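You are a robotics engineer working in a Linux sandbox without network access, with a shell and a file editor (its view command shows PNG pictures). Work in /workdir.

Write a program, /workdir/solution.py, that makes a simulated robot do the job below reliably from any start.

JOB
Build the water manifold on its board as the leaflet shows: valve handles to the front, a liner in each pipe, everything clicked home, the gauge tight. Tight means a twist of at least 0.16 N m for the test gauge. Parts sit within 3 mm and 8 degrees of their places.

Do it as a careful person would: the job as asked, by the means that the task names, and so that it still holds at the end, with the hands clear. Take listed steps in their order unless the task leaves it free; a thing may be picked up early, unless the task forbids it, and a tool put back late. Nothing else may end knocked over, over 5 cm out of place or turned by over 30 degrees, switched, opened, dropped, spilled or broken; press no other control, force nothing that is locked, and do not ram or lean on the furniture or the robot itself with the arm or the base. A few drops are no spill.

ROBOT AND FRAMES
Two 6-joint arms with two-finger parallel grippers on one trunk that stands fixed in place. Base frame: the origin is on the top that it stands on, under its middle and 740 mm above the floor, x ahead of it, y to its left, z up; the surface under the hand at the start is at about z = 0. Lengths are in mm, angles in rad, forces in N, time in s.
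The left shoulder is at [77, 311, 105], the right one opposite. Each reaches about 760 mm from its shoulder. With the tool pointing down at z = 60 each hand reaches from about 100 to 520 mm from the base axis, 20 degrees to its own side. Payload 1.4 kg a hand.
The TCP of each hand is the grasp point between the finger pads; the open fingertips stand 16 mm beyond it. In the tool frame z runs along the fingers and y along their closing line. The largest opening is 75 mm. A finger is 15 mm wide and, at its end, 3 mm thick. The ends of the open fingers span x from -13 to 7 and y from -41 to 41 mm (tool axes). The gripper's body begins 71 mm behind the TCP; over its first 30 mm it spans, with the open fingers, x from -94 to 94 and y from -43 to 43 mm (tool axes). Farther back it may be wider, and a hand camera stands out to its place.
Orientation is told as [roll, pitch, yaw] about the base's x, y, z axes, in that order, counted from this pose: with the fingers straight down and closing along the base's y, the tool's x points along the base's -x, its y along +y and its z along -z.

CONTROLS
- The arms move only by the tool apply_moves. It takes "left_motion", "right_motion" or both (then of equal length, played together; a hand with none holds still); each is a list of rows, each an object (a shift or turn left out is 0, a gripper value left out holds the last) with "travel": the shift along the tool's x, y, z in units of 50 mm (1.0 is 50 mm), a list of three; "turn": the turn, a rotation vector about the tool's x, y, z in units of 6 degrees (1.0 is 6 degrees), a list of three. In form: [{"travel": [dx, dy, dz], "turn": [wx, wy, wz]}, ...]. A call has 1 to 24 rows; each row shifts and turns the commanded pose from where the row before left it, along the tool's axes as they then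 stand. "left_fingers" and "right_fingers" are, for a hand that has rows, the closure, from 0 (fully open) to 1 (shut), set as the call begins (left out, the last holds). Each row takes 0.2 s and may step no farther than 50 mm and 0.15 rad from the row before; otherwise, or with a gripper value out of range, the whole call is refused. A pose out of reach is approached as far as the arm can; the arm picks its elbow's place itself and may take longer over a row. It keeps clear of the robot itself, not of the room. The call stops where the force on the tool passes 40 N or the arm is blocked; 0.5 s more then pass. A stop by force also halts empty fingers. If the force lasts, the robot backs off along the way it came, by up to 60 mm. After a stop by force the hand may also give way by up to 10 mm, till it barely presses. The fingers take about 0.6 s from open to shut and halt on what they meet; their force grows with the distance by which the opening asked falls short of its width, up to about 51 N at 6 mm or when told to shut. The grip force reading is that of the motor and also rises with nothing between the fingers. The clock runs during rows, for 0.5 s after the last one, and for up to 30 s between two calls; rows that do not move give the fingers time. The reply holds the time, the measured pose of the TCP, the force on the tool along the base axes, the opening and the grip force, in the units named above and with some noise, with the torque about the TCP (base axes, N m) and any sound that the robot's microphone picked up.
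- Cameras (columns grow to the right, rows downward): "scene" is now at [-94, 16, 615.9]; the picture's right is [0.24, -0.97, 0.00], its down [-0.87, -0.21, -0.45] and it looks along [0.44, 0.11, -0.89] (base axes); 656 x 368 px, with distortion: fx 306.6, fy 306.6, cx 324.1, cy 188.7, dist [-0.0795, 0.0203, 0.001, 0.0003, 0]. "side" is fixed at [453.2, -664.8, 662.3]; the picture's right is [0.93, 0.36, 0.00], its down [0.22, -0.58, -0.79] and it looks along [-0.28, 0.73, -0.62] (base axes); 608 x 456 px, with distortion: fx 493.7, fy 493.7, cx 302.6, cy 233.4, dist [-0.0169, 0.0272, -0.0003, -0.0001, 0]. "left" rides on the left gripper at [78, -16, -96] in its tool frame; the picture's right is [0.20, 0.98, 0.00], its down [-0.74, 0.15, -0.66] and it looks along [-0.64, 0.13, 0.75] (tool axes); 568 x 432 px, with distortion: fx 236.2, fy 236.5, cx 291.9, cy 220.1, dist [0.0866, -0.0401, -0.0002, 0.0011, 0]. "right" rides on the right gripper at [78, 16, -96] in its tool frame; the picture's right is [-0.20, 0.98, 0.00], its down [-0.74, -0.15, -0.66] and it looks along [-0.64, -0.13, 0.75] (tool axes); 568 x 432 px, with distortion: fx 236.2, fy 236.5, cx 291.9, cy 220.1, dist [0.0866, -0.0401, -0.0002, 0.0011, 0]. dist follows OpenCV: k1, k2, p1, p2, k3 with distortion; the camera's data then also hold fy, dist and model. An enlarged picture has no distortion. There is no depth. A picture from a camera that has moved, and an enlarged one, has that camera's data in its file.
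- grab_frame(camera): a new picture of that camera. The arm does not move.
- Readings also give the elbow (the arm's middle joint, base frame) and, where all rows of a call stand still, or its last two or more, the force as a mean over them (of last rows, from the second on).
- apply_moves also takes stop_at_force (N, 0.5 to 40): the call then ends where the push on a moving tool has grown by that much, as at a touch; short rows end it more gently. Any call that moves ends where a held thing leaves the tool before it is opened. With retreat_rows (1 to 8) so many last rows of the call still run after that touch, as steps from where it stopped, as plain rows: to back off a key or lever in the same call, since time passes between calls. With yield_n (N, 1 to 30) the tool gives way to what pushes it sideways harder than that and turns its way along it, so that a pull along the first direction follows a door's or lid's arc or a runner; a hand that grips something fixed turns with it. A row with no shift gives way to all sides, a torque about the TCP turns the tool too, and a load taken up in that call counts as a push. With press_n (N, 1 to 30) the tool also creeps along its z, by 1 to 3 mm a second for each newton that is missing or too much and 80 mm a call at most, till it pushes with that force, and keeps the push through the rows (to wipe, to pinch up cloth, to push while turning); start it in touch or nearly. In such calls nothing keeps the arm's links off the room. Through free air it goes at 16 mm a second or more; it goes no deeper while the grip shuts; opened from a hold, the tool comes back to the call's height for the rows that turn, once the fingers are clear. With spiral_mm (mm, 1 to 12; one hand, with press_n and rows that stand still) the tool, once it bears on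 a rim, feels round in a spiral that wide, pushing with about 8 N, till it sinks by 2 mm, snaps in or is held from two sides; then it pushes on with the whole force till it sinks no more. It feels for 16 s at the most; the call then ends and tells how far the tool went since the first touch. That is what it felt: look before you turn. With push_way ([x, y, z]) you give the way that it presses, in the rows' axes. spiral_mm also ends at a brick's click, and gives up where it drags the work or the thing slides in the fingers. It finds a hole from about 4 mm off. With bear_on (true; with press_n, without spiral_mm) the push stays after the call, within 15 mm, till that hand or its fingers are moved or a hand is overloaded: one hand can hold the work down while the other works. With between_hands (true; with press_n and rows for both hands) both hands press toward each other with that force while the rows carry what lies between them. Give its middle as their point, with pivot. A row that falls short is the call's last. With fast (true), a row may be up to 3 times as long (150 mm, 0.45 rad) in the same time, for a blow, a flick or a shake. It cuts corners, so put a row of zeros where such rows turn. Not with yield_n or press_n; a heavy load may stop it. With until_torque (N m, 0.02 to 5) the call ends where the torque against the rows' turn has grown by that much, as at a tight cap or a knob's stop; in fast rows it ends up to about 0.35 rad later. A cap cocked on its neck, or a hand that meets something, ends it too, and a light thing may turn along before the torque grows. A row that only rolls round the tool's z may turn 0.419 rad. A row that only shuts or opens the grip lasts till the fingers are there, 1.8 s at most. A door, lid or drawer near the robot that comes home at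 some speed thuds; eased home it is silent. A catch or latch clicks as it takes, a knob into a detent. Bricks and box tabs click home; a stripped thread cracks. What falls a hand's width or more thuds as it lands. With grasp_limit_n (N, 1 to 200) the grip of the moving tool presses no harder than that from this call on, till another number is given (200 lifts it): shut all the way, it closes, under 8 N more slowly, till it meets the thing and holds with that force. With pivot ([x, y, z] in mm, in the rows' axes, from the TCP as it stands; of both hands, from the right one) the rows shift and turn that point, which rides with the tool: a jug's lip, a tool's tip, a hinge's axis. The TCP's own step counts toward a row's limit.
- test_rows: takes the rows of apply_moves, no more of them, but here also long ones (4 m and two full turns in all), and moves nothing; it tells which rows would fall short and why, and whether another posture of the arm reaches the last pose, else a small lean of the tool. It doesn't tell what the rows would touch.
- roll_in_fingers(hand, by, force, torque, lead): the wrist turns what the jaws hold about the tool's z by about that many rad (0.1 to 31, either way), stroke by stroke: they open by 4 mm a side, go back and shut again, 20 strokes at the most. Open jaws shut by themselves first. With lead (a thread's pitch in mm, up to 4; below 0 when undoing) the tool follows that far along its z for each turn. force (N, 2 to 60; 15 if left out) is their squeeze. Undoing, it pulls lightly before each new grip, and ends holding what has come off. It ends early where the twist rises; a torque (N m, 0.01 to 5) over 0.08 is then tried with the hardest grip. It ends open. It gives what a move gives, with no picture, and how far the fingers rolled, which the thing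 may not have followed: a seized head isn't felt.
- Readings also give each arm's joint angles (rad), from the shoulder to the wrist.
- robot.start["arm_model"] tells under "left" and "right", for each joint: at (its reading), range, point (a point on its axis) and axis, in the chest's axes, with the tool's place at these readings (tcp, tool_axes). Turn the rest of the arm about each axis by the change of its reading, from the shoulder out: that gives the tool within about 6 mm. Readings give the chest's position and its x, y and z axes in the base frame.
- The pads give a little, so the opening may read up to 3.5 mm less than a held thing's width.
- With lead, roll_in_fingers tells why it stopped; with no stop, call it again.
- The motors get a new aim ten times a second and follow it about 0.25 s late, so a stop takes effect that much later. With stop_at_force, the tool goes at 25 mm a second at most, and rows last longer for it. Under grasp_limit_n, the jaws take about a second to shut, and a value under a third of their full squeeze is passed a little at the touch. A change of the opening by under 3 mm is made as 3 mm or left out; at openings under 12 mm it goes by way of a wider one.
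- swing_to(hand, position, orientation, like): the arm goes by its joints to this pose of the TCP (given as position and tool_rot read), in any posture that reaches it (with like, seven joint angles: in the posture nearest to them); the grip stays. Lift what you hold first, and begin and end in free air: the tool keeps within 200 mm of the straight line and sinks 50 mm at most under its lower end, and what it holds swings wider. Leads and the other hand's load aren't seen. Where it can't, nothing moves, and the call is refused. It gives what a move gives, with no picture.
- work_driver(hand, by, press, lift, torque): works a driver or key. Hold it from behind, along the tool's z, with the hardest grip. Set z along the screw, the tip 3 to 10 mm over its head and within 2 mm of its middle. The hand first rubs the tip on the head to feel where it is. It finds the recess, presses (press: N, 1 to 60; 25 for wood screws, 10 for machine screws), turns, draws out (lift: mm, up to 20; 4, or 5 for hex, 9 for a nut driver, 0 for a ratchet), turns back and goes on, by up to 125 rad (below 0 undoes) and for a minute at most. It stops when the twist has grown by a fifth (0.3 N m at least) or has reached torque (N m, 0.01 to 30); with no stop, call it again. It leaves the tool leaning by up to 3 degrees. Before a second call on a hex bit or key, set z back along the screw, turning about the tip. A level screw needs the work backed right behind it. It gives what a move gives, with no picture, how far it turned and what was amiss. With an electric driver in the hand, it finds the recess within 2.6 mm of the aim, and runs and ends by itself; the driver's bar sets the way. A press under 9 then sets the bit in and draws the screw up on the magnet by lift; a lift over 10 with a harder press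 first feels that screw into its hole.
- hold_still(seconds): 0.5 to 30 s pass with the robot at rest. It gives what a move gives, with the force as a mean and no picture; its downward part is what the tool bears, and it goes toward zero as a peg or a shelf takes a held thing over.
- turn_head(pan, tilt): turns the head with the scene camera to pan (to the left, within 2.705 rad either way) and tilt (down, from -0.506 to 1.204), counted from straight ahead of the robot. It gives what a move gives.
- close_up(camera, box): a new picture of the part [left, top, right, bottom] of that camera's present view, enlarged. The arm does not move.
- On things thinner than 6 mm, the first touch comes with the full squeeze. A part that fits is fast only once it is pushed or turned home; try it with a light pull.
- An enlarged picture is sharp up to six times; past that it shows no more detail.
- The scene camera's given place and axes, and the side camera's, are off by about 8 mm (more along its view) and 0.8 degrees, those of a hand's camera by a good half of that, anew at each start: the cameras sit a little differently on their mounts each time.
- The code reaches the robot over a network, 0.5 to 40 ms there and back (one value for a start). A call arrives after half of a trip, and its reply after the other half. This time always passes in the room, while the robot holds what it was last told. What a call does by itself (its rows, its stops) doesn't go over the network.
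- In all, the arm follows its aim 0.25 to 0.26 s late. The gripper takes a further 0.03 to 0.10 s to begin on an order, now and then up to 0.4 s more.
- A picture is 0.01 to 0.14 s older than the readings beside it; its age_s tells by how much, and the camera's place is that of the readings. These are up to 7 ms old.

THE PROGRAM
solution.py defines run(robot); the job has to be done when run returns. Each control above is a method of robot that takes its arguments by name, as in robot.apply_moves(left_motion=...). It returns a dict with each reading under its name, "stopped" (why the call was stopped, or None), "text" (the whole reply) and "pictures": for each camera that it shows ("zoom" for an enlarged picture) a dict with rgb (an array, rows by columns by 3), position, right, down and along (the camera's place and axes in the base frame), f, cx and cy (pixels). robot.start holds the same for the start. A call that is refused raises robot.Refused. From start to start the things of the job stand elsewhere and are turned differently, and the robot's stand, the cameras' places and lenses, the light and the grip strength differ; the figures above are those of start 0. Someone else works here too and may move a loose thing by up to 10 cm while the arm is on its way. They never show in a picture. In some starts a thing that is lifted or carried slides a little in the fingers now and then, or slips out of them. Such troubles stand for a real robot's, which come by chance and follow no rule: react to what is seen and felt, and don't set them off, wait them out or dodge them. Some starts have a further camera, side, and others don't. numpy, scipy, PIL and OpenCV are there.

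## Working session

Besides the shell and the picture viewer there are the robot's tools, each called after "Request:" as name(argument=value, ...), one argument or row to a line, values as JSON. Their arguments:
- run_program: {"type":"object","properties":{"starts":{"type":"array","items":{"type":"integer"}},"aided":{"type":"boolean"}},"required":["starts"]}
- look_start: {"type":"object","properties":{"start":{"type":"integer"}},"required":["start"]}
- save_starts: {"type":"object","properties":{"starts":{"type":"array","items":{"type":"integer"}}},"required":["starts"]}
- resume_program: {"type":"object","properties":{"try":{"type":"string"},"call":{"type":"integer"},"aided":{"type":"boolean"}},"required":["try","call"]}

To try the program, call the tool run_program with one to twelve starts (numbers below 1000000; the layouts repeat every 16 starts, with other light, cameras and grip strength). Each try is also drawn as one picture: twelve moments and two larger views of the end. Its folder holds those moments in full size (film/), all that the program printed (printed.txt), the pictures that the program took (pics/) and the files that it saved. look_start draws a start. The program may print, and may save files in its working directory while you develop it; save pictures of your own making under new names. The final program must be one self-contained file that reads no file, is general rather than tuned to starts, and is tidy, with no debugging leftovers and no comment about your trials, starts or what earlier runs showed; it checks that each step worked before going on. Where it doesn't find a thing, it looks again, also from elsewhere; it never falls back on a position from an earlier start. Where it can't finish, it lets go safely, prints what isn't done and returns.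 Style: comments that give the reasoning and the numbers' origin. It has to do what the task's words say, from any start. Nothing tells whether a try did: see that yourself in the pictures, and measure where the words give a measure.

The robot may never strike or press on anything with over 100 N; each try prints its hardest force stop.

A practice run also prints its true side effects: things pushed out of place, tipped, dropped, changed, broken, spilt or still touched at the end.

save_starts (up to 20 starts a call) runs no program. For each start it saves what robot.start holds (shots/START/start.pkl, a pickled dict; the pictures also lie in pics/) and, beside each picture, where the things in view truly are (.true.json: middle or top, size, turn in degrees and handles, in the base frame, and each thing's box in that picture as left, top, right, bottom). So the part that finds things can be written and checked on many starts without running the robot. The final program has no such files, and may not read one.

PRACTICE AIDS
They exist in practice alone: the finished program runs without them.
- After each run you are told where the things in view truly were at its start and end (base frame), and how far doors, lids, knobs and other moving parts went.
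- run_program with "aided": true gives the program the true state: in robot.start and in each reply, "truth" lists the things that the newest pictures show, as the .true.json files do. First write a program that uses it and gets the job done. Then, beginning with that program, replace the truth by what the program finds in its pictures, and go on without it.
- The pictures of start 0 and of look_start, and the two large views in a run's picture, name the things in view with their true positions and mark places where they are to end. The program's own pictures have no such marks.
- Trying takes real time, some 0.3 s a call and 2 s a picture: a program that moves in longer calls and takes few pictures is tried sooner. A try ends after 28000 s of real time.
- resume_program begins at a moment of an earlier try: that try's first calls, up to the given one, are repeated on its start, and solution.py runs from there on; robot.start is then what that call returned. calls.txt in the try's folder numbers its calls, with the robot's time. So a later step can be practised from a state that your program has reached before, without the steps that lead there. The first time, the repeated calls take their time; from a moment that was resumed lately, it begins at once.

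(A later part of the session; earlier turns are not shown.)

```bash
cd /workdir; cat src/c_kin.py src/d_see.py
```

```text
# ---------------------------------------------------------------------------------------------
# Kinematics. Link lengths and ranges are those of robot.start['arm_model'].
# ---------------------------------------------------------------------------------------------

SIDE = {'left': -1, 'right': 1}
JOINT_LOW = np.array([-2.583, -1.536, 0.035, -1.536, 0.035, -2.059])
JOINT_HIGH = np.array([3.019, 2.059, 3.054, 1.536, 3.107, 2.059])
WRIST_TO_TCP = spin(1, np.pi / 2) @ shift(44, 0, 166.3)
FOREARM, FOREARM_BEND = np.hypot(245, 60), np.arctan2(60, 245)
FINGERS_DOWN = spin(1, np.pi)


def arm_base(hand):
    return shift(60, -300 * SIDE[hand])


def links(hand, q):
    """The frames of the six links and of the tool, for one posture or a stack of them."""
    side = SIDE[hand]
    turret = arm_base(hand) @ spin(2, side * q[..., 0])
    upper = turret @ shift(20, 0, 105) @ spin(1, q[..., 1])
    fore = upper @ shift(0, 0, 264) @ spin(1, q[..., 2] - np.pi / 2)
    wrist = fore @ shift(245, 0, 60) @ spin(1, q[..., 3])
    fork = wrist @ shift(74) @ spin(2, side * (np.pi / 2 - q[..., 4]))
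    flange = fork @ spin(0, side * q[..., 5])
    return turret, upper, fore, wrist, fork, flange, flange @ WRIST_TO_TCP


def tool_pose(hand, q):
    return links(hand, q)[-1]


def joint_twists(hand, q):
    """How the tool moves for each joint: six twists about the base's origin, as columns."""
    side, frames = SIDE[hand], links(hand, q)[:6]
    axes = np.array([sign * pose[:3, axis] for pose, axis, sign
                     in zip(frames, (2, 1, 1, 1, 2, 0), (side, 1, 1, 1, -side, side))])
    return np.vstack([np.cross([pose[:3, 3] for pose in frames], axes).T, axes.T])


def jacobian(hand, q, point):
    """As joint_twists, but about a point that rides with the tool."""
    return twist_map(shift(*-point)) @ joint_twists(hand, q)


def posture(hand, pose):
    """The joint angles for a tool pose or a stack of them, elbow up; NaN beyond the arm's length."""
    side = SIDE[hand]
    flange = inverse(arm_base(hand)) @ pose @ inverse(WRIST_TO_TCP)
    x, y, z = np.moveaxis(flange[..., :3, 3], -1, 0)
    yaw = np.arctan2(y, x)
    rot = spin(2, -yaw) @ flange
    dip = np.arctan2(-rot[..., 2, 0], rot[..., 0, 0])
    dip = wrap(dip - np.pi / 2) + np.pi / 2
    out, up = np.hypot(x, y) - 20 - 74 * np.cos(dip), z - 105 + 74 * np.sin(dip)
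    cosine = (out ** 2 + up ** 2 - 264 ** 2 - FOREARM ** 2) / (2 * 264 * FOREARM)
    bend = np.arccos(np.where(abs(cosine) <= 1, cosine, np.nan))
    shoulder = np.arctan2(out, up) - np.arctan2(FOREARM * np.sin(bend), 264 + FOREARM * cosine)
    elbow = bend + FOREARM_BEND
    return np.stack([side * yaw, shoulder, elbow, dip + np.pi / 2 - shoulder - elbow,
                     np.pi / 2 - side * np.arcsin(np.clip(rot[..., 1, 0], -1, 1)),
                     side * np.arctan2(-rot[..., 1, 2], rot[..., 1, 1])], -1)


def joint_room(q):
    """How far a posture is from the nearest joint limit or from the stretched elbow."""
    room = np.minimum(np.minimum(q - JOINT_LOW, JOINT_HIGH - q).min(-1), (q[..., 2] - FOREARM_BEND) / 3)
    return np.nan_to_num(room, nan=-1.0)


def weight_torques(hand, q):
    """The joints' load (N m) from about 1 kg each at the elbow, the wrist and the palm."""
    frames, twists = links(hand, q), joint_twists(hand, q)
    torques = np.zeros(6)
    for joints, point in ((2, frames[2][:3, 3]), (3, frames[3][:3, 3]), (6, (frames[6] @ shift(-44, 0, -100))[:3, 3])):
        torques[:joints] -= 0.01 * (twist_map(shift(*-point)) @ twists)[2, :joints]
    return torques


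def read_posture(reply, hand):
    """The posture from the tool's reading, which has finer steps than the joints' own."""
    roll, pitch, yaw = reply[hand + '_tool_rot']
    pose = shift(*reply[hand + '_position']) @ spin(2, yaw) @ spin(1, pitch) @ spin(0, roll) @ FINGERS_DOWN
    fine, coarse = posture(hand, pose), np.delete(reply[hand + '_joint angles'], 2)
    return fine if np.all(abs(fine - coarse) < 0.02) else coarse


# ---------------------------------------------------------------------------------------------
# Pictures
# ---------------------------------------------------------------------------------------------

class View:
    """A picture with its lens, and the maps that the models are matched against."""
    TURNS = 8   # edge directions told apart

    def __init__(self, camera, picture, table_colour):
        self.camera = camera
        self.focal = np.array([picture['f'], picture.get('fy', picture['f'])])
        self.centre = np.array([picture['cx'], picture['cy']])
        self.bend = np.array(picture.get('dist', np.zeros(5)), float)
        self.size = np.array(picture['rgb'].shape[1::-1])
        self.rgb = cv2.GaussianBlur(picture['rgb'].astype(np.float32), (0, 0), 0.7) / np.float32(table_colour)
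        # On this scale an edge is about as strong in a shadow as in the light.
        self.tone = np.float32(100) * np.log(self.rgb + np.float32(0.5))
        self.maps = {}

    def pixels(self, points):
        """Where points given in the camera's axes show, by OpenCV's lens model."""
        depth = np.maximum(points[..., 2], 5.0)
        a, b = points[..., 0] / depth, points[..., 1] / depth
        k1, k2, p1, p2, k3 = self.bend
        if k1:
            rr = np.minimum(a * a + b * b, 2.6)     # the polynomial folds back beyond the corners
            radial = 1 + rr * (k1 + rr * (k2 + rr * k3))
            a, b = (a * radial + 2 * p1 * a * b + p2 * (rr + 2 * a * a),
                    b * radial + 2 * p2 * a * b + p1 * (rr + 2 * b * b))
        return np.stack([a, b], -1) * self.focal + self.centre

    def shows(self, points, border=4):
        pixels = self.pixels(points)
        return (points[..., 2] > 20) & np.all((pixels > border) & (pixels < self.size - 1 - border), -1)

    def look_up(self, maps, layer, pixels):
        """Values of a stack of maps at these pixels; nothing outside the picture."""
        u, v = np.rint(pixels[..., 0]).astype(int), np.rint(pixels[..., 1]).astype(int)
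        inside = (u >= 0) & (v >= 0) & (u < self.size[0]) & (v < self.size[1])
        return maps[layer, v * inside, u * inside] * inside

    def colour_maps(self, blur):
        """For each colour, how well the pixels fit its ranges, from 0 to 1."""
        if 'colour' not in self.maps:
            hue, saturation, value = cv2.split(cv2.cvtColor(self.rgb, cv2.COLOR_RGB2HSV))
            hue[hue > 300] -= 360
            self.maps['colour'] = [
                within(saturation, saturations, 0.08) * within(value, values, 0.15)
                * (within(hue, hues, 4) if hues else 1) for hues, saturations, values in COLOURS.values()]
        if ('colour', blur) not in self.maps:
            self.maps['colour', blur] = np.array([cv2.GaussianBlur(m, (0, 0), blur / 2) for m in self.maps['colour']])
        return self.maps['colour', blur]

    def edge_maps(self, blur):
        """For each direction, the nearness to an edge, less what clutter there gives by chance."""
        if 'edge' not in self.maps:
            smooth = cv2.GaussianBlur(self.tone, (0, 0), 0.7)
            du, dv = (cv2.Sobel(smooth, cv2.CV_32F, *order) for order in ((1, 0), (0, 1)))
            channel = (du * du + dv * dv).argmax(2)[..., None]
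            du, dv = (np.take_along_axis(d, channel, 2)[..., 0] for d in (du, dv))
            found = cv2.Canny((8 * du).astype(np.int16), (8 * dv).astype(np.int16), 70, 130, L2gradient=True) > 0
            turn = np.arctan2(dv, du) * self.TURNS / np.pi
            self.maps['edge'] = [
                cv2.distanceTransform(np.uint8(~found | (abs((turn - i + 4) % self.TURNS - 4) > 0.9)), cv2.DIST_L2, 3)
                for i in range(self.TURNS)]
        if ('edge', blur) not in self.maps:
            near = [np.exp(-0.5 * (np.minimum(d, 5 * blur) / blur) ** 2) for d in self.maps['edge']]
            self.maps['edge', blur] = np.array([m - 0.7 * cv2.blur(m, (int(8 * blur) | 1,) * 2) for m in near])
        return self.maps['edge', blur]

    def score(self, pixels, normals, spots, colours, blur):
        """How well edge samples and colour spots lie, for each of a stack of guesses."""
        blur = 2 ** int(np.clip(round(np.log2(blur)), 0, 4))
        turn = np.rint(np.arctan2(normals[..., 1], normals[..., 0]) * self.TURNS / np.pi).astype(int) % self.TURNS
        total = self.look_up(self.edge_maps(blur), turn, pixels).sum(-1) / max(1, pixels.shape[-2])
        if len(colours):
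            total = total + 0.5 * self.look_up(self.colour_maps(blur), colours, spots).mean(-1)
        return total

    def edges_across(self, pixels, normals, reach):
        """Offsets and strengths of the three best edges across each sample, within reach."""
        steps = np.arange(-np.ceil(reach) - 2, np.ceil(reach) + 2.1, 0.5)
        across = pixels[:, None] + steps[:, None] * normals[:, None]
        profile = 0
        for aside in (-1.2, 0, 1.2):
            at = (across + aside * normals[:, None, ::-1] * [1, -1]).astype(np.float32)
            profile = profile + cv2.remap(self.rgb, at, None, cv2.INTER_LINEAR, borderMode=cv2.BORDER_REPLICATE) / 3
        # Plain values place an edge without bias; its strength is taken against the local level.
        slope = length(profile[:, 4:] - profile[:, :-4])
        level = 0.5 + profile.mean((1, 2))[:, None]
        slope *= 100 / level
        before, here, after = slope[:, :-2], slope[:, 1:-1], slope[:, 2:]
        strength = np.where((here > before) & (here >= after) & (here > 4.5), here, 0)
        offset = steps[3:-3] + 0.25 * (before - after) / np.minimum(before - 2 * here + after, -1e-6)
        best = np.argsort(-strength, axis=1)[:, :3]
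        return np.take_along_axis(offset, best, 1), np.take_along_axis(strength, best, 1)


def within(values, limits, soft):
    return np.clip(np.minimum(values - limits[0], limits[1] - values) / soft + 1, 0, 1)


class Samples:
    """What should show of some things in a view, and how it moves with the filter's errors."""

    def __init__(self, world, view, names, state):
        frames = world.frames(state)
        camera, camera_moves = frames[view.camera + ' camera']
        to_camera, eye = inverse(camera), camera[:3, 3]
        points, directions, tags, owners = [], [], [], []
        for i, name in enumerate(names):
            pose = frames[name][0]
            edges, spots = world.things[name].shape.seen_from((inverse(pose) @ camera)[:3, 3])
            points.append(carry(pose, np.vstack([edges[:, :3], spots[:, :3]])))
            directions.append(np.vstack([edges[:, 3:6] @ pose[:3, :3].T, 0 * spots[:, :3]]))
            tags.append(np.r_[edges[:, 6] + 1000 * i, -1 - spots[:, 3]])
            owners.append(np.full(len(tags[-1]), i))
        points, directions, tags, owners = (np.concatenate(a) for a in (points, directions, tags, owners))
        self.possible = np.bincount(owners[tags >= 0], minlength=len(names))
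        keep = np.flatnonzero(view.shows(carry(to_camera, points)))
        for name, shape, pose, grow in world.screens(frames):
            other = keep[owners[keep] != (names.index(name) if name in names else -1)]
            hidden = shape.hides((inverse(pose) @ camera)[:3, 3], carry(inverse(pose), points[other]), grow)
            keep = np.setdiff1d(keep, other[hidden])
        points, directions, tags, owners = points[keep], directions[keep], tags[keep].astype(int), owners[keep]

        local = carry(to_camera, points)
        pixels = view.pixels(local)
        slope = np.stack([(view.pixels(local + 0.01 * axis) - pixels) / 0.01 for axis in camera[:3, :3]], -1)
        per_twist = np.concatenate([slope, np.cross(points[:, None], slope)], -1)
        moves = np.zeros((len(points), 2, len(state)))
        for i, name in enumerate(names):
            moves[owners == i] = per_twist[owners == i] @ (frames[name][1] - camera_moves)
        along = (slope @ directions[..., None])[..., 0]
        scale = view.focal[0] / length(points - eye)
        edge, spot = (tags >= 0) & (length(along) > 0.15 * scale), tags < 0
        self.pixels, self.moves, self.scale = pixels[edge], moves[edge], scale[edge]
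        self.normals = unit(along[edge])[:, ::-1] * [-1, 1]
        self.edge, self.owner = tags[edge], owners[edge]
        self.spots, self.spot_moves = pixels[spot], moves[spot]
        self.colours, self.spot_owner = -1 - tags[spot], owners[spot]


# ---------------------------------------------------------------------------------------------
# The world: one Kalman filter over the arms' errors, the cameras' mounts and the things' poses
# ---------------------------------------------------------------------------------------------

class Thing:
    def __init__(self, shape, slot):
        self.shape, self.slot = shape, slot
        self.parent = None          # 'table', a hand or another thing; None while not found
        self.pose = np.eye(4)       # in the parent's frame


class World:
    # An arm's errors per joint: a fixed offset, a bending under the arm's weight (rad per N m),
    # and a rest that changes as the arm moves. Together they span the 2 to 6 degrees given.
    OFFSET = np.array([0.03, 0.03, 0.03, 0.03, 0.03, 0.03])
    BENDING = np.array([0.0, 0.003, 0.005, 0.015, 0.015, 0.015])
    DRIFT = np.array([0.004, 0.004, 0.004, 0.006, 0.006, 0.006])
    HAND_MOUNT = (4, 2.5, 4, 0.008, 0.008, 0.008)
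    HEAD_MOUNT = (8, 8, 12, 0.014, 0.014, 0.014)

    def __init__(self):
        self.state, self.cover = np.zeros(0), np.zeros((0, 0))
        self.things, self.slots = {}, {}
        self.q, self.opening = {}, {}
        self.head = np.eye(4)
        self.random = np.random.default_rng(0)
        self.slots['scene camera'] = self.add_errors(self.HEAD_MOUNT)
        for hand, side in SIDE.items():
            self.slots[hand] = self.add_errors(np.r_[self.OFFSET, self.BENDING, self.DRIFT])
            self.slots[hand + ' camera'] = self.add_errors(self.HAND_MOUNT)
            for sign in (-1, 1):
                self.things[f'{hand} finger {sign}'] = Thing(finger_shape(sign), None)
        self.body = {hand: [(1, link_shape((-28, 28), 32, (-25, 295))), (2, link_shape((-40, 280), 38, (-10, 95))),
                            (3, link_shape((-35, 100), 38, (-35, 35))), (3, link_shape((42, 106), 32, (30, 100))),
                            (6, palm_shape()), (6, camera_shape(side)), (0, post_shape(52, 140))]
                     for hand, side in SIDE.items()}

    def add_errors(self, spread):
        n = len(self.state)
        self.state = np.r_[self.state, np.zeros(len(spread))]
        self.cover = np.pad(self.cover, (0, len(spread)))
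        self.cover[n:, n:] = np.diag(np.square(spread))
        return slice(n, len(self.state))

    def add(self, name, shape):
        self.things[name] = Thing(shape, self.add_errors(np.zeros(6)))

    def put(self, name, parent, pose, spread):
        """Sets a thing anew, with the doubt along and about its own axes."""
        thing = self.things[name]
        thing.parent, thing.pose = parent, pose
        self.state[thing.slot] = self.cover[thing.slot] = self.cover[:, thing.slot] = 0
        self.doubt(thing.slot, spread)

    def doubt(self, slot, spread):
        self.cover[slot, slot] += np.diag(np.square(spread))

    def note(self, reply):
        """Takes in the arms' readings. The drift is forgotten over about half a radian of travel."""
        for hand in SIDE:
            q = read_posture(reply, hand)
            travel = length(q - self.q.get(hand, q))
            if hand not in self.q or travel > 0.004:    # less than that is the readings' noise
                self.q[hand] = q
                keep, drift = np.exp(-travel / 0.5), slice(self.slots[hand].stop - 6, self.slots[hand].stop)
                self.state[drift] *= keep
                self.cover[drift] *= keep
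                self.cover[:, drift] *= keep
                self.doubt(drift, self.DRIFT * np.sqrt(1 - keep ** 2))
            self.opening[hand] = reply[hand + '_gripper_width']
            for sign in (-1, 1):
                finger = self.things[f'{hand} finger {sign}']
                finger.parent, finger.pose = hand, shift(y=sign * self.opening[hand] / 2)

    def error_map(self, hand, q):
        """True less read joint angles, per unit of each of the arm's errors."""
        return np.hstack([np.eye(6), np.diag(weight_torques(hand, q)), np.eye(6)])

    def true_posture(self, hand, q=None):
        q = self.q[hand] if q is None else q
        return q + self.error_map(hand, q) @ self.state[self.slots[hand]]

    def read_for(self, hand, true):
        """The reading at which the arm truly has this posture."""
        q = true
        for _ in range(2):
            q = q + true - self.true_posture(hand, q)
        return q

    def frames(self, state=None):
        """For each hand, camera and found thing: its pose, and its twist per unit of each error."""
        state = self.state if state is None else state
        frames = {'table': (np.eye(4), np.zeros((6, len(state))))}

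        def hang(name, parent, pose, slot):
            pose, moves = frames[parent][0] @ pose, frames[parent][1].copy()
            if slot:
                pose = pose @ nudge(state[slot])
                moves[:, slot] += twist_map(pose)
            frames[name] = pose, moves

        hang('scene camera', 'table', self.head, self.slots['scene camera'])
        for hand, side in SIDE.items():
            errors = self.error_map(hand, self.q[hand])
            q = self.q[hand] + errors @ state[self.slots[hand]]
            frames[hand] = tool_pose(hand, q), np.zeros((6, len(state)))
            frames[hand][1][:, self.slots[hand]] = joint_twists(hand, q) @ errors
            mount = shift(78, 16.3 * side, -96.3) @ spin(2, 0.2044 * side) @ spin(1, -0.7152) @ spin(2, np.pi / 2)
            hang(hand + ' camera', hand, mount, self.slots[hand + ' camera'])
        waiting = [name for name, thing in self.things.items() if thing.parent]
        for name in waiting:
            thing = self.things[name]
            if thing.parent in frames:
                hang(name, thing.parent, thing.pose, thing.slot)
            elif thing.parent in waiting:
                waiting.append(name)
        return frames

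    def pose(self, name):
        return self.frames()[name][0]

    def skin(self, name):
        return self.things[name].shape.skin(16)

    def spread(self, name, other, point):
        """Standard deviations of one frame against another, at a point, in base axes."""
        frames = self.frames()
        moves = twist_map(shift(*-point)) @ (frames[name][1] - frames[other][1])
        return np.sqrt(np.maximum(np.diag(moves @ self.cover @ moves.T), 0))

    def screens(self, frames):
        """All that may hide something: name, shape, pose and a margin for its uncertain outline."""
        for name, thing in self.things.items():
            if name in frames:
                yield name, thing.shape, frames[name][0], -0.15 if thing.slot else 0.7
        for hand in SIDE:
            poses = links(hand, self.true_posture(hand))
            for link, shape in self.body[hand]:
                if shape is not self.body[hand][5][1]:
                    yield hand, shape, poses[link], 2.0

    def root(self):
        """A matrix whose columns are independent errors of one standard deviation each."""
        scale = np.sqrt(np.maximum(np.diag(self.cover), 1e-18))
        values, vectors = np.linalg.eigh(self.cover / np.outer(scale, scale))
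        keep = values > 1e-9
        return scale[:, None] * vectors[:, keep] * np.sqrt(values[keep])

    def rough_fit(self, view, samples, root):
        """Searches the errors that move the picture most, by breeding the best guesses."""
        few = self.random.permutation(len(samples.pixels))[:160]
        some = self.random.permutation(len(samples.spots))[:70]
        moves, spot_moves = samples.moves[few] @ root, samples.spot_moves[some] @ root
        _, sway, ways = np.linalg.svd(moves.reshape(-1, root.shape[1]) / np.sqrt(len(few)), full_matrices=False)
        ways, sway = ways[sway > 0.7][:8], sway[sway > 0.7][:8]
        if not len(sway) or sway[0] < 1.5:
            return np.zeros(root.shape[1])
        moves, spot_moves = moves @ ways.T, spot_moves @ ways.T
        blur = np.clip(sway[0] / 3, 2, 12)
        guesses = 1.3 * self.random.normal(size=(2500, len(sway)))
        guesses[0] = 0
        while True:
            score = view.score(samples.pixels[few] + np.tensordot(guesses, moves, (1, 2)), samples.normals[few],
                               samples.spots[some] + np.tensordot(guesses, spot_moves, (1, 2)), samples.colours[some], blur)
            best = guesses[np.argsort(0.004 * np.sum(guesses ** 2, 1) - score)[:40]]
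            if blur < 1.2:
                return best[0] @ ways
            jitter = self.random.normal(size=(600, len(sway))) * np.minimum(0.6, 0.5 * blur / sway)
            guesses = np.vstack([best, np.tile(best, (15, 1)) + jitter])
            blur *= 0.75

    def fit(self, view, names):
        """Matches these things' edges in a view, without changing the filter."""
        root = self.root()
        samples = Samples(self, view, names, self.state)
        if len(samples.pixels) < 10:
            return Match(names)
        errors = self.rough_fit(view, samples, root)
        for reach in (5, 3.5, 2.5, 2):
            samples = Samples(self, view, names, self.state + root @ errors)
            if len(samples.pixels) < 10:
                return Match(names)
            # Pixel noise plus the models' own error; samples of one edge share the latter.
            noise = np.hypot(0.35, 0.12 * samples.scale)
            shared = np.sqrt(np.maximum(1, np.bincount(samples.edge)[samples.edge] / 2))
            offsets, strengths = view.edges_across(samples.pixels, samples.normals, reach * max(1, noise.mean()))
            rows = np.einsum('ni,nij->nj', samples.normals, samples.moves) @ root
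            step = np.zeros(len(errors))
            for width in np.array([1.2, 0.9, 0.7]) * reach:
                misses = (offsets - (rows @ step)[:, None]) / (width * noise[:, None])
                trust = np.minimum(strengths / 12, 1) / (1 + misses ** 2) ** 2
                pick = np.arange(len(trust)), trust.argmax(1)
                weights = trust[pick] / noise ** 2 / shared
                normal = rows.T @ (rows * weights[:, None]) + np.eye(len(errors))
                step = np.linalg.solve(normal, rows.T @ (weights * offsets[pick]) - errors)
            errors = errors + step
        match = Match(names)
        match.state, match.cover = self.state + root @ errors, root @ np.linalg.solve(normal, root.T)
        match.strain = length(errors)
        misses = offsets[pick] - rows @ step
        hit = (strengths[pick] > 0) & (abs(misses) < 2.2 * noise)
        tint = view.look_up(view.colour_maps(1), samples.colours, samples.spots)
        for i, name in enumerate(names):
            edges, spots = samples.owner == i, samples.spot_owner == i
            match.shown[name] = edges.sum() / max(1, samples.possible[i])
            match.edges[name] = hit[edges].sum() / (edges.sum() + 2)
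            match.colour[name] = (tint[spots].sum() + 0.5) / (spots.sum() + 1)
        match.samples, match.hit, match.misses = samples, hit, misses
        return match

    def accept(self, match):
        self.state, self.cover = match.state, match.cover

    def scan(self, view, shape, poses, step, count):
        """The best few of many poses, `step` apart: by colour first, then by edges as well."""
        local = inverse(self.pose(view.camera + ' camera')) @ poses
        middle = carry(local, shape.corners().mean(0)[None])[:, 0]
        keep = view.shows(middle)
        poses, local, middle = poses[keep], local[keep], middle[keep]
        eyes = inverse(local)[:, :3, 3]
        # Poses that are seen from about the same side and distance share one outline.
        kinds = np.rint(2.5 * unit(eyes)) @ [1, 8, 64] + 512 * np.rint(np.log2(length(middle)))
        scores = np.zeros(len(poses))
        for kind in np.unique(kinds):
            group = np.flatnonzero(kinds == kind)
            edges, spots = shape.seen_from(eyes[group].mean(0))
            edges, spots = self.random.permutation(edges)[:70], self.random.permutation(spots)[:24]
            if len(spots) < 3:
                continue
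            blur = max(1, 0.5 * step * view.focal[0] / length(middle[group]).mean())
            colours = spots[:, 3].astype(int)
            tint = view.look_up(view.colour_maps(2), colours[:8], view.pixels(carry(local[group], spots[:8, :3])))
            group = group[tint.mean(1) > 0.25]
            pixels = view.pixels(carry(local[group], edges[:, :3]))
            along = view.pixels(carry(local[group], edges[:, :3] + 0.1 * edges[:, 3:6])) - pixels
            scores[group] = view.score(pixels, along[..., ::-1] * [-1, 1],
                                       view.pixels(carry(local[group], spots[:, :3])), colours, blur)
        found = []
        while len(found) < count and np.any(scores > 0.3):
            best = scores.argmax()
            found.append((scores[best], poses[best]))
            alike = np.sum(poses[:, :3, :3] * poses[best, :3, :3], (1, 2)) > 1.5
            scores[alike & (length(middle - middle[best]) < 3 * step)] = 0
        return found


class Match:
    """The outcome of a fit: for each thing the shares of it in view, of edges met and of right colour."""

    def __init__(self, names):
        self.shown, self.edges, self.colour = (dict.fromkeys(names, 0.0) for _ in range(3))
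        self.state = self.cover = None
        self.strain = 0.0   # how far the fit moved the filter, in standard deviations

    def merit(self, name):
        return self.edges[name] + 0.5 * self.colour[name] + 0.3 * self.shown[name] - 0.02 * self.strain

    def good(self, name):
        return self.shown[name] > 0.25 and self.edges[name] > 0.45 and self.colour[name] > 0.45
```

```bash
cd /workdir; cat src/e_room.py src/f_rig.py src/g_find.py; cat mk.sh dev/lib.py dev/harness.py dev/x1.py dev/t2.py
```

```text
# ---------------------------------------------------------------------------------------------
# Keeping clear of things
# ---------------------------------------------------------------------------------------------

class Room:
    """The height of all that stands on the table, as one arm has to keep clear of it."""
    CELL = 2.0
    CORNER = np.array([-560.0, -1000.0])
    WIDENINGS = np.array([0, 2, 4, 6, 10, 14, 20, 28])

    def __init__(self, world, hand, without=()):
        self.world, self.hand = world, hand
        frames = world.frames()
        solids = [carry(frames[name][0], solid.corners) for name, thing in world.things.items()
                  if name in frames and name not in without and thing.parent != hand for solid in thing.shape.solids]
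        for arm in SIDE:
            poses = links(arm, world.true_posture(arm))
            solids += [carry(poses[link], shape.corners()) for link, shape in world.body[arm] if arm != hand or link == 0]
        # The head's mast with its foot.
        solids += [56 * circle(12) + [0, 0, 70], np.array([(x, y, 900.0) for x in (-220, 25) for y in (-35, 35)])]
        heights = np.zeros((1000, 600), np.float32)
        for corners in sorted(solids, key=lambda c: c[:, 2].max()):
            outline = cv2.convexHull(np.int32((corners[:, :2] - self.CORNER) / self.CELL * 16))
            cv2.fillConvexPoly(heights, outline, float(corners[:, 2].max()), shift=4)
        heights[:, -20:] = 900      # the arms need not go beyond x = 600, where the wall is near
        layers = [heights]
        for more in np.diff(self.WIDENINGS):
            size = int(2 * more / self.CELL) + 1
            layers.append(cv2.dilate(layers[-1], cv2.getStructuringElement(cv2.MORPH_ELLIPSE, (size, size))))
        self.heights = np.stack(layers, -1).reshape(-1, len(layers))

    def gaps(self, points):
        """How far points are from anything, up to the last widening; below 0 inside it."""
        cell = np.clip(np.rint((points[..., :2] - self.CORNER) / self.CELL).astype(int), 0, [599, 999])
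        cell = cell[..., 1] * 600 + cell[..., 0]
        gaps = np.full(cell.shape, float(self.WIDENINGS[-1]))
        near = points[..., 2] < self.heights[cell, -1] + self.WIDENINGS[-1]
        gaps[near] = np.minimum(points[near][:, 2:] - self.heights[cell[near]], self.WIDENINGS + 1).max(-1)
        return gaps

    def clearance(self, q, opening, load=None):
        """For each true posture, the least gap at the fingertips and that at all the rest.

        The load is a held shape with its pose in the tool; it counts with the fingertips.
        """
        poses = links(self.hand, q)
        fingers = np.vstack([self.world.things[f'{self.hand} finger {sign}'].shape.skin(9)
                             + [0, sign * opening / 2, 0] for sign in (-1, 1)])
        tips = fingers[fingers[:, 2] > -16]
        if load:
            tips = np.vstack([tips, carry(load[1], load[0].skin(12))])
        rest = [carry(poses[6], fingers[fingers[:, 2] <= -16])]
        rest += [carry(poses[link], shape.skin(16 if link == 6 else 26))
                 for link, shape in self.world.body[self.hand] if link > 2]
        tips, rest = carry(poses[6], tips), np.concatenate(rest, 1)
        gaps = self.gaps(rest).min(1)
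        # The hand against its own upper arm, taken as a rod of 45 mm radius.
        own = carry(inverse(poses[1]), np.concatenate([tips[:, ::3], rest[:, ::3]], 1))
        own[..., 2] -= np.clip(own[..., 2], 0, 264)
        gaps = np.minimum(gaps, length(own).min(1) - 45)
        for link, shape in self.world.body[self.hand][:2]:
            points = carry(poses[link], shape.skin(26))
            away = length(points[..., :2] - arm_base(self.hand)[:2, 3]) > 95
            gaps = np.minimum(gaps, self.gaps(points).min(1, where=away, initial=99))
        return self.gaps(tips).min(1), gaps

    def route(self, start, goal, opening, load=None):
        """Postures that lead from start to goal in straight joint moves, or None.

        A moving arm strays by a centimetre or so, hence 18 mm of room, less only near the ends.
        """
        def gap(q):
            return np.minimum(*self.clearance(q, opening, load))

        ends = np.array([start, goal])
        end_points, end_gaps = tool_pose(self.hand, ends)[:, :3, 3], gap(ends)

        def free(a, b):
            q = np.linspace(a, b, int(abs(b - a).max() / 0.025) + 2)
            from_ends = length(tool_pose(self.hand, q)[:, None, :3, 3] - end_points)
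            return np.all(gap(q) >= np.minimum(18, (end_gaps - 2.5 + 0.2 * from_ends).min(1)))

        if free(start, goal):
            return [goal]
        random = self.world.random
        for stray in (0.15, 0.3, 0.6):
            # Leaning the upper arm back and opening the elbow and the wrist all raise the hand.
            nodes = start + np.clip(random.uniform(-0.5, 1.5, (60, 1)), 0, 1) * (goal - start)
            nodes += stray * (random.normal(size=(60, 6)) * 0.6 - np.array([0, 1, 0.5, 0.7, 0, 0]) * random.uniform(0, 2, (60, 1)))
            nodes = np.vstack([ends, nodes[(joint_room(nodes) > 0.05) & (abs(nodes[:, 4] - np.pi / 2) < 1.3) & (gap(nodes) >= 20)]])
            costs = length((nodes[:, None] - nodes) * [1, 1, 1, 0.6, 0.5, 0.3]) + 0.05
            checked = set()
            for _ in range(80):
                before = dijkstra(costs, indices=1, return_predecessors=True)[1]
                if before[0] < 0:
                    break
                path = [0]
                while path[-1] != 1:
                    path.append(before[path[-1]])
                for leg in zip(path, path[1:]):
                    if leg not in checked and not free(*nodes[list(leg)]):
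                        costs[leg] = costs[leg[::-1]] = 0
                        break
                    checked.add(leg)
                else:
                    return list(nodes[path[1:]])
        return None


# ---------------------------------------------------------------------------------------------
# Driving the arms and the cameras
# ---------------------------------------------------------------------------------------------

class Rig:
    """The robot's controls, in terms of joint postures, kept in step with the world."""
    PARKED = np.array([-2.25, 0.65, 0.95, 0.9, np.pi / 2, 0.0])

    def __init__(self, robot):
        self.robot, self.world = robot, World()
        self.reply = robot.start
        self.world.note(robot.start)
        self.aim = dict(self.world.q)       # the posture that each arm is told to have
        # Most of each first picture is the grey table, which gives the camera's white balance.
        self.table_colour = {camera: np.median(picture['rgb'].reshape(-1, 3), 0)
                             for camera, picture in robot.start['pictures'].items()}

    def call(self, control, **arguments):
        reply = getattr(self.robot, control)(**arguments)
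        if 'left_position' in reply:
            self.reply = reply
            self.world.note(reply)
        return reply

    def play(self, hand, postures, opening=None, **options):
        """Sends these postures as one row each, and returns the last reply."""
        if opening is not None:
            options[hand + '_fingers'] = float(np.clip(1 - opening / 75, 0, 1))
        for first in range(0, len(postures), 24):
            batch = postures[first:first + 24]
            poses = tool_pose(hand, np.array([self.aim[hand], *batch]))
            steps = [as_six(step) for step in inverse(poses[:-1]) @ poses[1:]]
            rows = [{'travel': (step[:3] / 50).tolist(), 'turn': (step[3:] / (6 * DEG)).tolist()} for step in steps]
            reply = self.call('apply_moves', **{hand + '_motion': rows}, **options)
            self.aim[hand] = batch[-1]
            if reply['stopped']:
                break
        return reply

    def leg(self, hand, a, b, pace):
        """Rows for a straight joint move that eases in and out, at most `pace` mm a row."""
        poses = tool_pose(hand, np.linspace(a, b, 12))
        steps = np.array([as_six(step) for step in inverse(poses[:-1]) @ poses[1:]])
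        rate = 11 * max(length(steps[:, :3]).max() / pace, length(steps[:, 3:]).max() / 0.14)
        speeds = np.r_[0.4, np.ones(max(0, int(np.ceil(rate - 0.8)))), 0.4]
        return list(a + np.outer(np.cumsum(speeds) / speeds.sum(), b - a))

    def glide(self, hand, postures, pace=40, opening=None):
        rows, last = [], self.aim[hand]
        for q in postures:
            rows += self.leg(hand, last, q, pace) + [q]
            last = q
        return self.play(hand, rows, opening)

    def view(self, camera, picture=None):
        """A new picture, or the given one, ready for matching."""
        picture = picture or self.call('grab_frame', camera=camera)['pictures'][camera]
        if camera == 'scene':
            axes, _, back = np.linalg.svd(np.array([picture['right'], picture['down'], picture['along']], float).T)
            self.world.head = shift(*picture['position'])
            self.world.head[:3, :3] = axes @ back
        return View(camera, picture, self.table_colour[camera])

    def close_up(self, view, points):
        """An enlarged picture of the part of this view in which these points lie."""
        pixels = view.pixels(carry(inverse(self.world.pose(view.camera + ' camera')), points))
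        low, high = np.clip(pixels.min(0), 0, view.size), np.clip(pixels.max(0), 0, view.size)
        half = view.size / 2 * np.clip(((high - low) / view.size).max(), 1 / 6, 1)
        middle = np.clip((low + high) / 2, half, view.size - half)
        reply = self.call('close_up', camera=view.camera, box=np.r_[middle - half, middle + half].tolist())
        return View(view.camera, reply['pictures']['zoom'], self.table_colour[view.camera])


# ---------------------------------------------------------------------------------------------
# Finding things
# ---------------------------------------------------------------------------------------------

def kind_of(name):
    return name.split()[-1]


def standing(step, yaws, region, z=0.0):
    """Upright poses on a grid over a region (x0, x1, y0, y1)."""
    x, y, yaw = np.meshgrid(np.arange(*region[:2], step), np.arange(*region[2:], step), yaws)
    return shift(x.ravel(), y.ravel(), z) @ spin(2, yaw.ravel())


class Finder:
    # Grid step and headings to try. The fixtures face the robot; loose things may lie anyhow.
    GRIDS = {
        'board': (8, np.arange(-20, 21, 2.5)), 'leaflet': (9, np.arange(-36, 37, 3)),
        'rack': (5, np.arange(-20, 21, 4)), 'bar': (6, np.arange(-180, 180, 3)),
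        'clamp': (3, np.arange(0, 180, 10)), 'valve': (3, np.arange(0, 360, 30)),
        'gauge': (3, [0]), 'cap': (2.5, [0]),
    }

    def __init__(self, rig):
        self.rig, self.world = rig, rig.world
        shapes = {'board': board_shape(), 'leaflet': leaflet_shape(), 'bar': bar_shape(),
                  'pipe rack': rack_shape('wood', 20, 24), 'liner rack': rack_shape('brown', 17, 14),
                  'gauge': gauge_shape(), 'holder': holder_shape(),
                  'first clamp': clamp_shape(), 'second clamp': clamp_shape()}
        for colour in OUTLETS:
            shapes.update({colour + ' valve': valve_shape(colour), colour + ' pipe': pipe_shape(colour),
                           colour + ' liner': liner_shape(), colour + ' cap': cap_shape(colour)})
        for name, shape in shapes.items():
            self.world.add(name, shape)

    def free_spot(self, name, pose):
        """Whether a thing could be at this pose without being inside another."""
        world, frames = self.world, self.world.frames()
        middle = carry(pose, world.things[name].shape.corners().mean(0)[None])
        for other, shape, at, _ in world.screens(frames):
            point = carry(inverse(at), middle)[0]
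            if other != name and any(np.all(s.planes[:, :3] @ point + s.planes[:, 3] < 0) for s in shape.solids):
                return False
        return True

    def choose(self, name, guesses):
        """Fits each guess (view, parent, pose, spread) and keeps the best, if it is good."""
        world, thing = self.world, self.world.things[name]
        best = None
        for view, parent, pose, spread in guesses:
            world.put(name, parent, pose, spread)
            match = world.fit(view, [name])
            if match.good(name) and (not best or match.merit(name) > best[0].merit(name)):
                if self.free_spot(name, world.frames(match.state)[name][0]):
                    best = match, parent, pose
        thing.parent = None
        if best:
            world.accept(best[0])
            thing.parent, thing.pose = best[1:]
        return bool(best)

    def search(self, name, views, region):
        """Looks for a thing that stands somewhere in a region of the table."""
        step, yaws = self.GRIDS[kind_of(name)]
        self.world.things[name].parent = None
        poses = standing(step, np.array(yaws) * DEG, region, GAUGE_REST * (name == 'gauge'))
        spread = (1.5 * step, 1.5 * step, 0.1, 0.002, 0.002, (yaws[1] - yaws[0]) * DEG if len(yaws) > 1 else 0)
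        found = [(score, view, pose) for view in views
                 for score, pose in self.world.scan(view, self.world.things[name].shape, poses, step, 5)
                 if self.free_spot(name, pose)]
        found.sort(key=lambda entry: -entry[0])
        return self.choose(name, [(view, 'table', pose, spread) for _, view, pose in found[:5]])

    def in_holder(self, name, views, guesses):
        """Looks for a thing in the holes of a rack."""
        spread = (0.5, 0.5, 0.3, 0.01, 0.01, 0)
        rack = self.world.pose(guesses[0][0])
        view = max(views, key=lambda v: v.focal[0] * self.share_in(v, carry(rack, self.world.things[guesses[0][0]].shape.corners())))
        return self.choose(name, [(view, parent, pose, spread) for parent, pose in guesses if self.free_spot(name, rack @ pose)])

    def share_in(self, view, points):
        return view.shows(carry(inverse(self.world.pose(view.camera + ' camera')), points)).mean()

    def settle_view(self, view, without=()):
        """Fixes the camera by all known things that the view shows as expected."""
        world, frames = self.world, self.world.frames()
        names = [name for name, thing in world.things.items()
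                 if name in frames and thing.slot and name not in without and name != 'leaflet'
                 and self.share_in(view, carry(frames[name][0], world.skin(name))) > 0.1]
        for _ in range(2):
            if not names:
                return False
            match = world.fit(view, names)
            sound = [name for name in names if match.edges[name] > 0.35 and match.colour[name] > 0.35]
            if all(name in sound or match.shown[name] < 0.2 for name in names):
                break
            names = sound
        if sound:
            world.accept(match)
        return bool(sound)

#!/bin/bash
# mk.sh [dev file]: builds solution.py; with a dev file the harness is appended
cd /workdir; if [ -n "$1" ]; then cat src/*.py dev/harness.py dev/$1.py > solution.py; else cat src/*.py > solution.py; fi; python3 -m py_compile solution.py
import glob,pickle,json,time,sys,os
for _f in sorted(glob.glob('/workdir/src/*.py')): exec(compile(open(_f).read(),_f,'exec'))
np.set_printoptions(precision=3,suppress=True,linewidth=170)
def draw(view,rgb,samples,hit=None,sc=1.6,extra=None):
    m=cv2.resize(np.ascontiguousarray(rgb[:,:,::-1]),None,fx=sc,fy=sc,interpolation=cv2.INTER_CUBIC)
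    def dot(p,c,r=14):
        if abs(p).max()<5000: cv2.circle(m,tuple(int(a) for a in ((p+.5)*sc-.5)*16),r,c,-1,cv2.LINE_AA,4)
    if samples is not None:
        for i,p in enumerate(samples.pixels): dot(p,(0,255,0) if hit is None or hit[i] else (255,0,255))
    if extra is not None:
        for p in extra: dot(p,(255,255,0))
    return m
def head_pose(pic):
    A=np.array([pic['right'],pic['down'],pic['along']],float); u,_,v=np.linalg.svd(A); T=shift(*pic['position']); T[:3,:3]=(u@v).T; return T
def truth(s):
    T={}
    for f in sorted(glob.glob(f'/workdir/shots/{s}/pics/*.true.json')):
        for t in json.load(open(f))['things']: T[(t['name'],tuple(t['centre']))]=t
    return list(T.values())
def mont(ims,cols,name,w=None):
    w=w or ims[0].shape[1]; ims=[cv2.resize(m,(w,int(w*m.shape[0]/m.shape[1])),interpolation=cv2.INTER_AREA) for m in ims]; rows=[]
    for i in range(0,len(ims),cols):
        r=ims[i:i+cols]; H=max(m.shape[0] for m in r)
        rows.append(np.hstack([np.pad(m,((0,H-m.shape[0]),(0,0),(0,0))) for m in r]+[np.zeros((H,w,3),np.uint8)]*(cols-len(r))))
    cv2.imwrite(name,np.vstack(rows))
def load_log(d):
    L=[]
    with open(os.path.join(d,'log.pkl'),'rb') as f:
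        while True:
            try: L.append(pickle.load(f))
            except EOFError: return L
def unpack(r):
    r=dict(r)
    if r.get('pictures'): r['pictures']={c:dict(p,rgb=cv2.imdecode(p['rgb'],1)) for c,p in r['pictures'].items()}
    return r

# ==== DEV HARNESS ====
import pickle, time, traceback
np.set_printoptions(precision=3, suppress=True, linewidth=170)
_OUT = open('out.txt', 'w'); _LOG = []; _T0 = time.time()
def pr(*a): print('%5.0f' % (time.time() - _T0), *a, file=_OUT, flush=True)
class Tap:
    def __init__(s, robot):
        s.r, s.start, s.Refused = robot, robot.start, robot.Refused; s.n = 0; s.keep('start', {}, robot.start)
    def keep(s, name, k, r):
        r = dict(r)
        if r.get('pictures'):
            r['pictures'] = {c: dict(p, rgb=cv2.imencode('.png', p['rgb'])[1]) for c, p in r['pictures'].items() if c != 'side'}
        with open('log.pkl', 'ab') as f: pickle.dump((name, k, r), f)
    def __getattr__(s, name):
        if name.startswith('__'): raise AttributeError(name)
        def f(**k):
            r = getattr(s.r, name)(**k); s.n += 1; s.keep(name, k, r); return r
        return f
def run(robot):
    rig = Rig(Tap(robot)); w = rig.world
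    for h in SIDE:
        q = rig.aim[h].copy(); up = q.copy(); up[1:] = [-0.1, 1.3, 0.9, np.pi / 2, 0]
        rig.glide(h, [up, rig.PARKED]); pr(h, rig.reply['stopped'], w.q[h] - rig.aim[h])
    v = rig.view('scene')
    t = [t for t in robot.start['truth'] if 'bar' in t['name']]
    y0 = robot.start['head pan, tilt'][0]
    P = [t['centre'][1] for t in robot.start['truth'] if 'liner' in t['name'] or 'pipe' in t['name']]
    by = 145 + 50 * round((max(P) + 127) / 50) if P else -155
    rig.call('turn_head', pan=float(np.arctan2(by, 400)), tilt=0.95); v = rig.view('scene')
    for y in (-360, 0, 360):
        for x in (170, 390):
            rig.close_up(v, np.array([(x + a, by + y + b, z) for a in (-130, 130) for b in (-200, 200) for z in (0, 60)], float))
    pr('done', by)
    for pan in (1.9, -1.9):
        rig.call('turn_head', pan=pan, tilt=0.7); rig.view('scene')
    h = 'left'; q0 = np.array([-1.2, 0.3, 1.3, 0.9, 1.4, 0.2]); rig.glide(h, [q0])
    for d in list(range(0, 16, 2)) + list(range(16, -16, -2)) + list(range(-16, 6, 2)):
        rig.play(h, [q0 + d * 1e-3]); pr(d, (read_posture(rig.reply, h) - q0) * 1e3)
    for d in (30, 0, -30, 0, 10, 0, -10, 0):
        rig.play(h, [q0 + d * 1e-3]); pr(d, (read_posture(rig.reply, h) - q0) * 1e3)
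        rig.play(h, [q0 + d * 1e-3] * 5); pr(' .', (read_posture(rig.reply, h) - q0) * 1e3)
exec(open('/workdir/dev/lib.py').read())
class Fake:
    def __init__(s,L): s.start=unpack(L[0][2])
s=int(sys.argv[1]); L=load_log(f'runs/008_start{s}'); rig=Rig(Fake(L)); w=rig.world; F=Finder(rig)
V=[];RGB=[]
for n,k,r in L[1:14]:
    r=unpack(r)
    if 'left_position' in r: w.note(r)
    if r.get('pictures'): p=list(r['pictures'].values())[0]; V.append(rig.view('scene',p)); RGB.append(p['rgb'])
V=V[1:];RGB=RGB[1:]
of=w.fit
def fit(v,names):
    m=of(v,names); n=names[0]
    if m.state is not None and '-v' in sys.argv: print('   ',n,np.round([m.shown[n],m.edges[n],m.colour[n]],2),w.frames(m.state)[n][0][:3,3])
    return m
w.fit=fit
def S(n,vs,reg):
    t=time.time(); ok=F.search(n,vs,reg); print(n,ok,round(time.time()-t,1),(w.pose(n)[:3,3],round(heading(w.pose(n))/DEG)) if ok else '')
S('board',V[:1],(150,450,-350,350)); by=w.pose('board')[1,3]
for v in V[1:]:
    m=of(v,['board'])
    if m.good('board'): w.accept(m)
S('leaflet',V[:1],(330,560,by-200,by+200)); S('bar',V[:1],(250,500,by-200,by+200))
reg=(40,540,by-580,by+580)
for n in ['pipe rack','liner rack','gauge','first clamp','second clamp']+[c+' '+k for k in('valve','cap') for c in OUTLETS]: S(n,V[1:],reg)
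names=[n for n,t in w.things.items() if t.parent and t.slot]
mont([draw(v,g,Samples(w,v,names,w.state)) for v,g in zip(V,RGB)][:1]+[draw(v,g,Samples(w,v,names,w.state)) for v,g in list(zip(V,RGB))[2::2]],2,'view/m.png',900)
```

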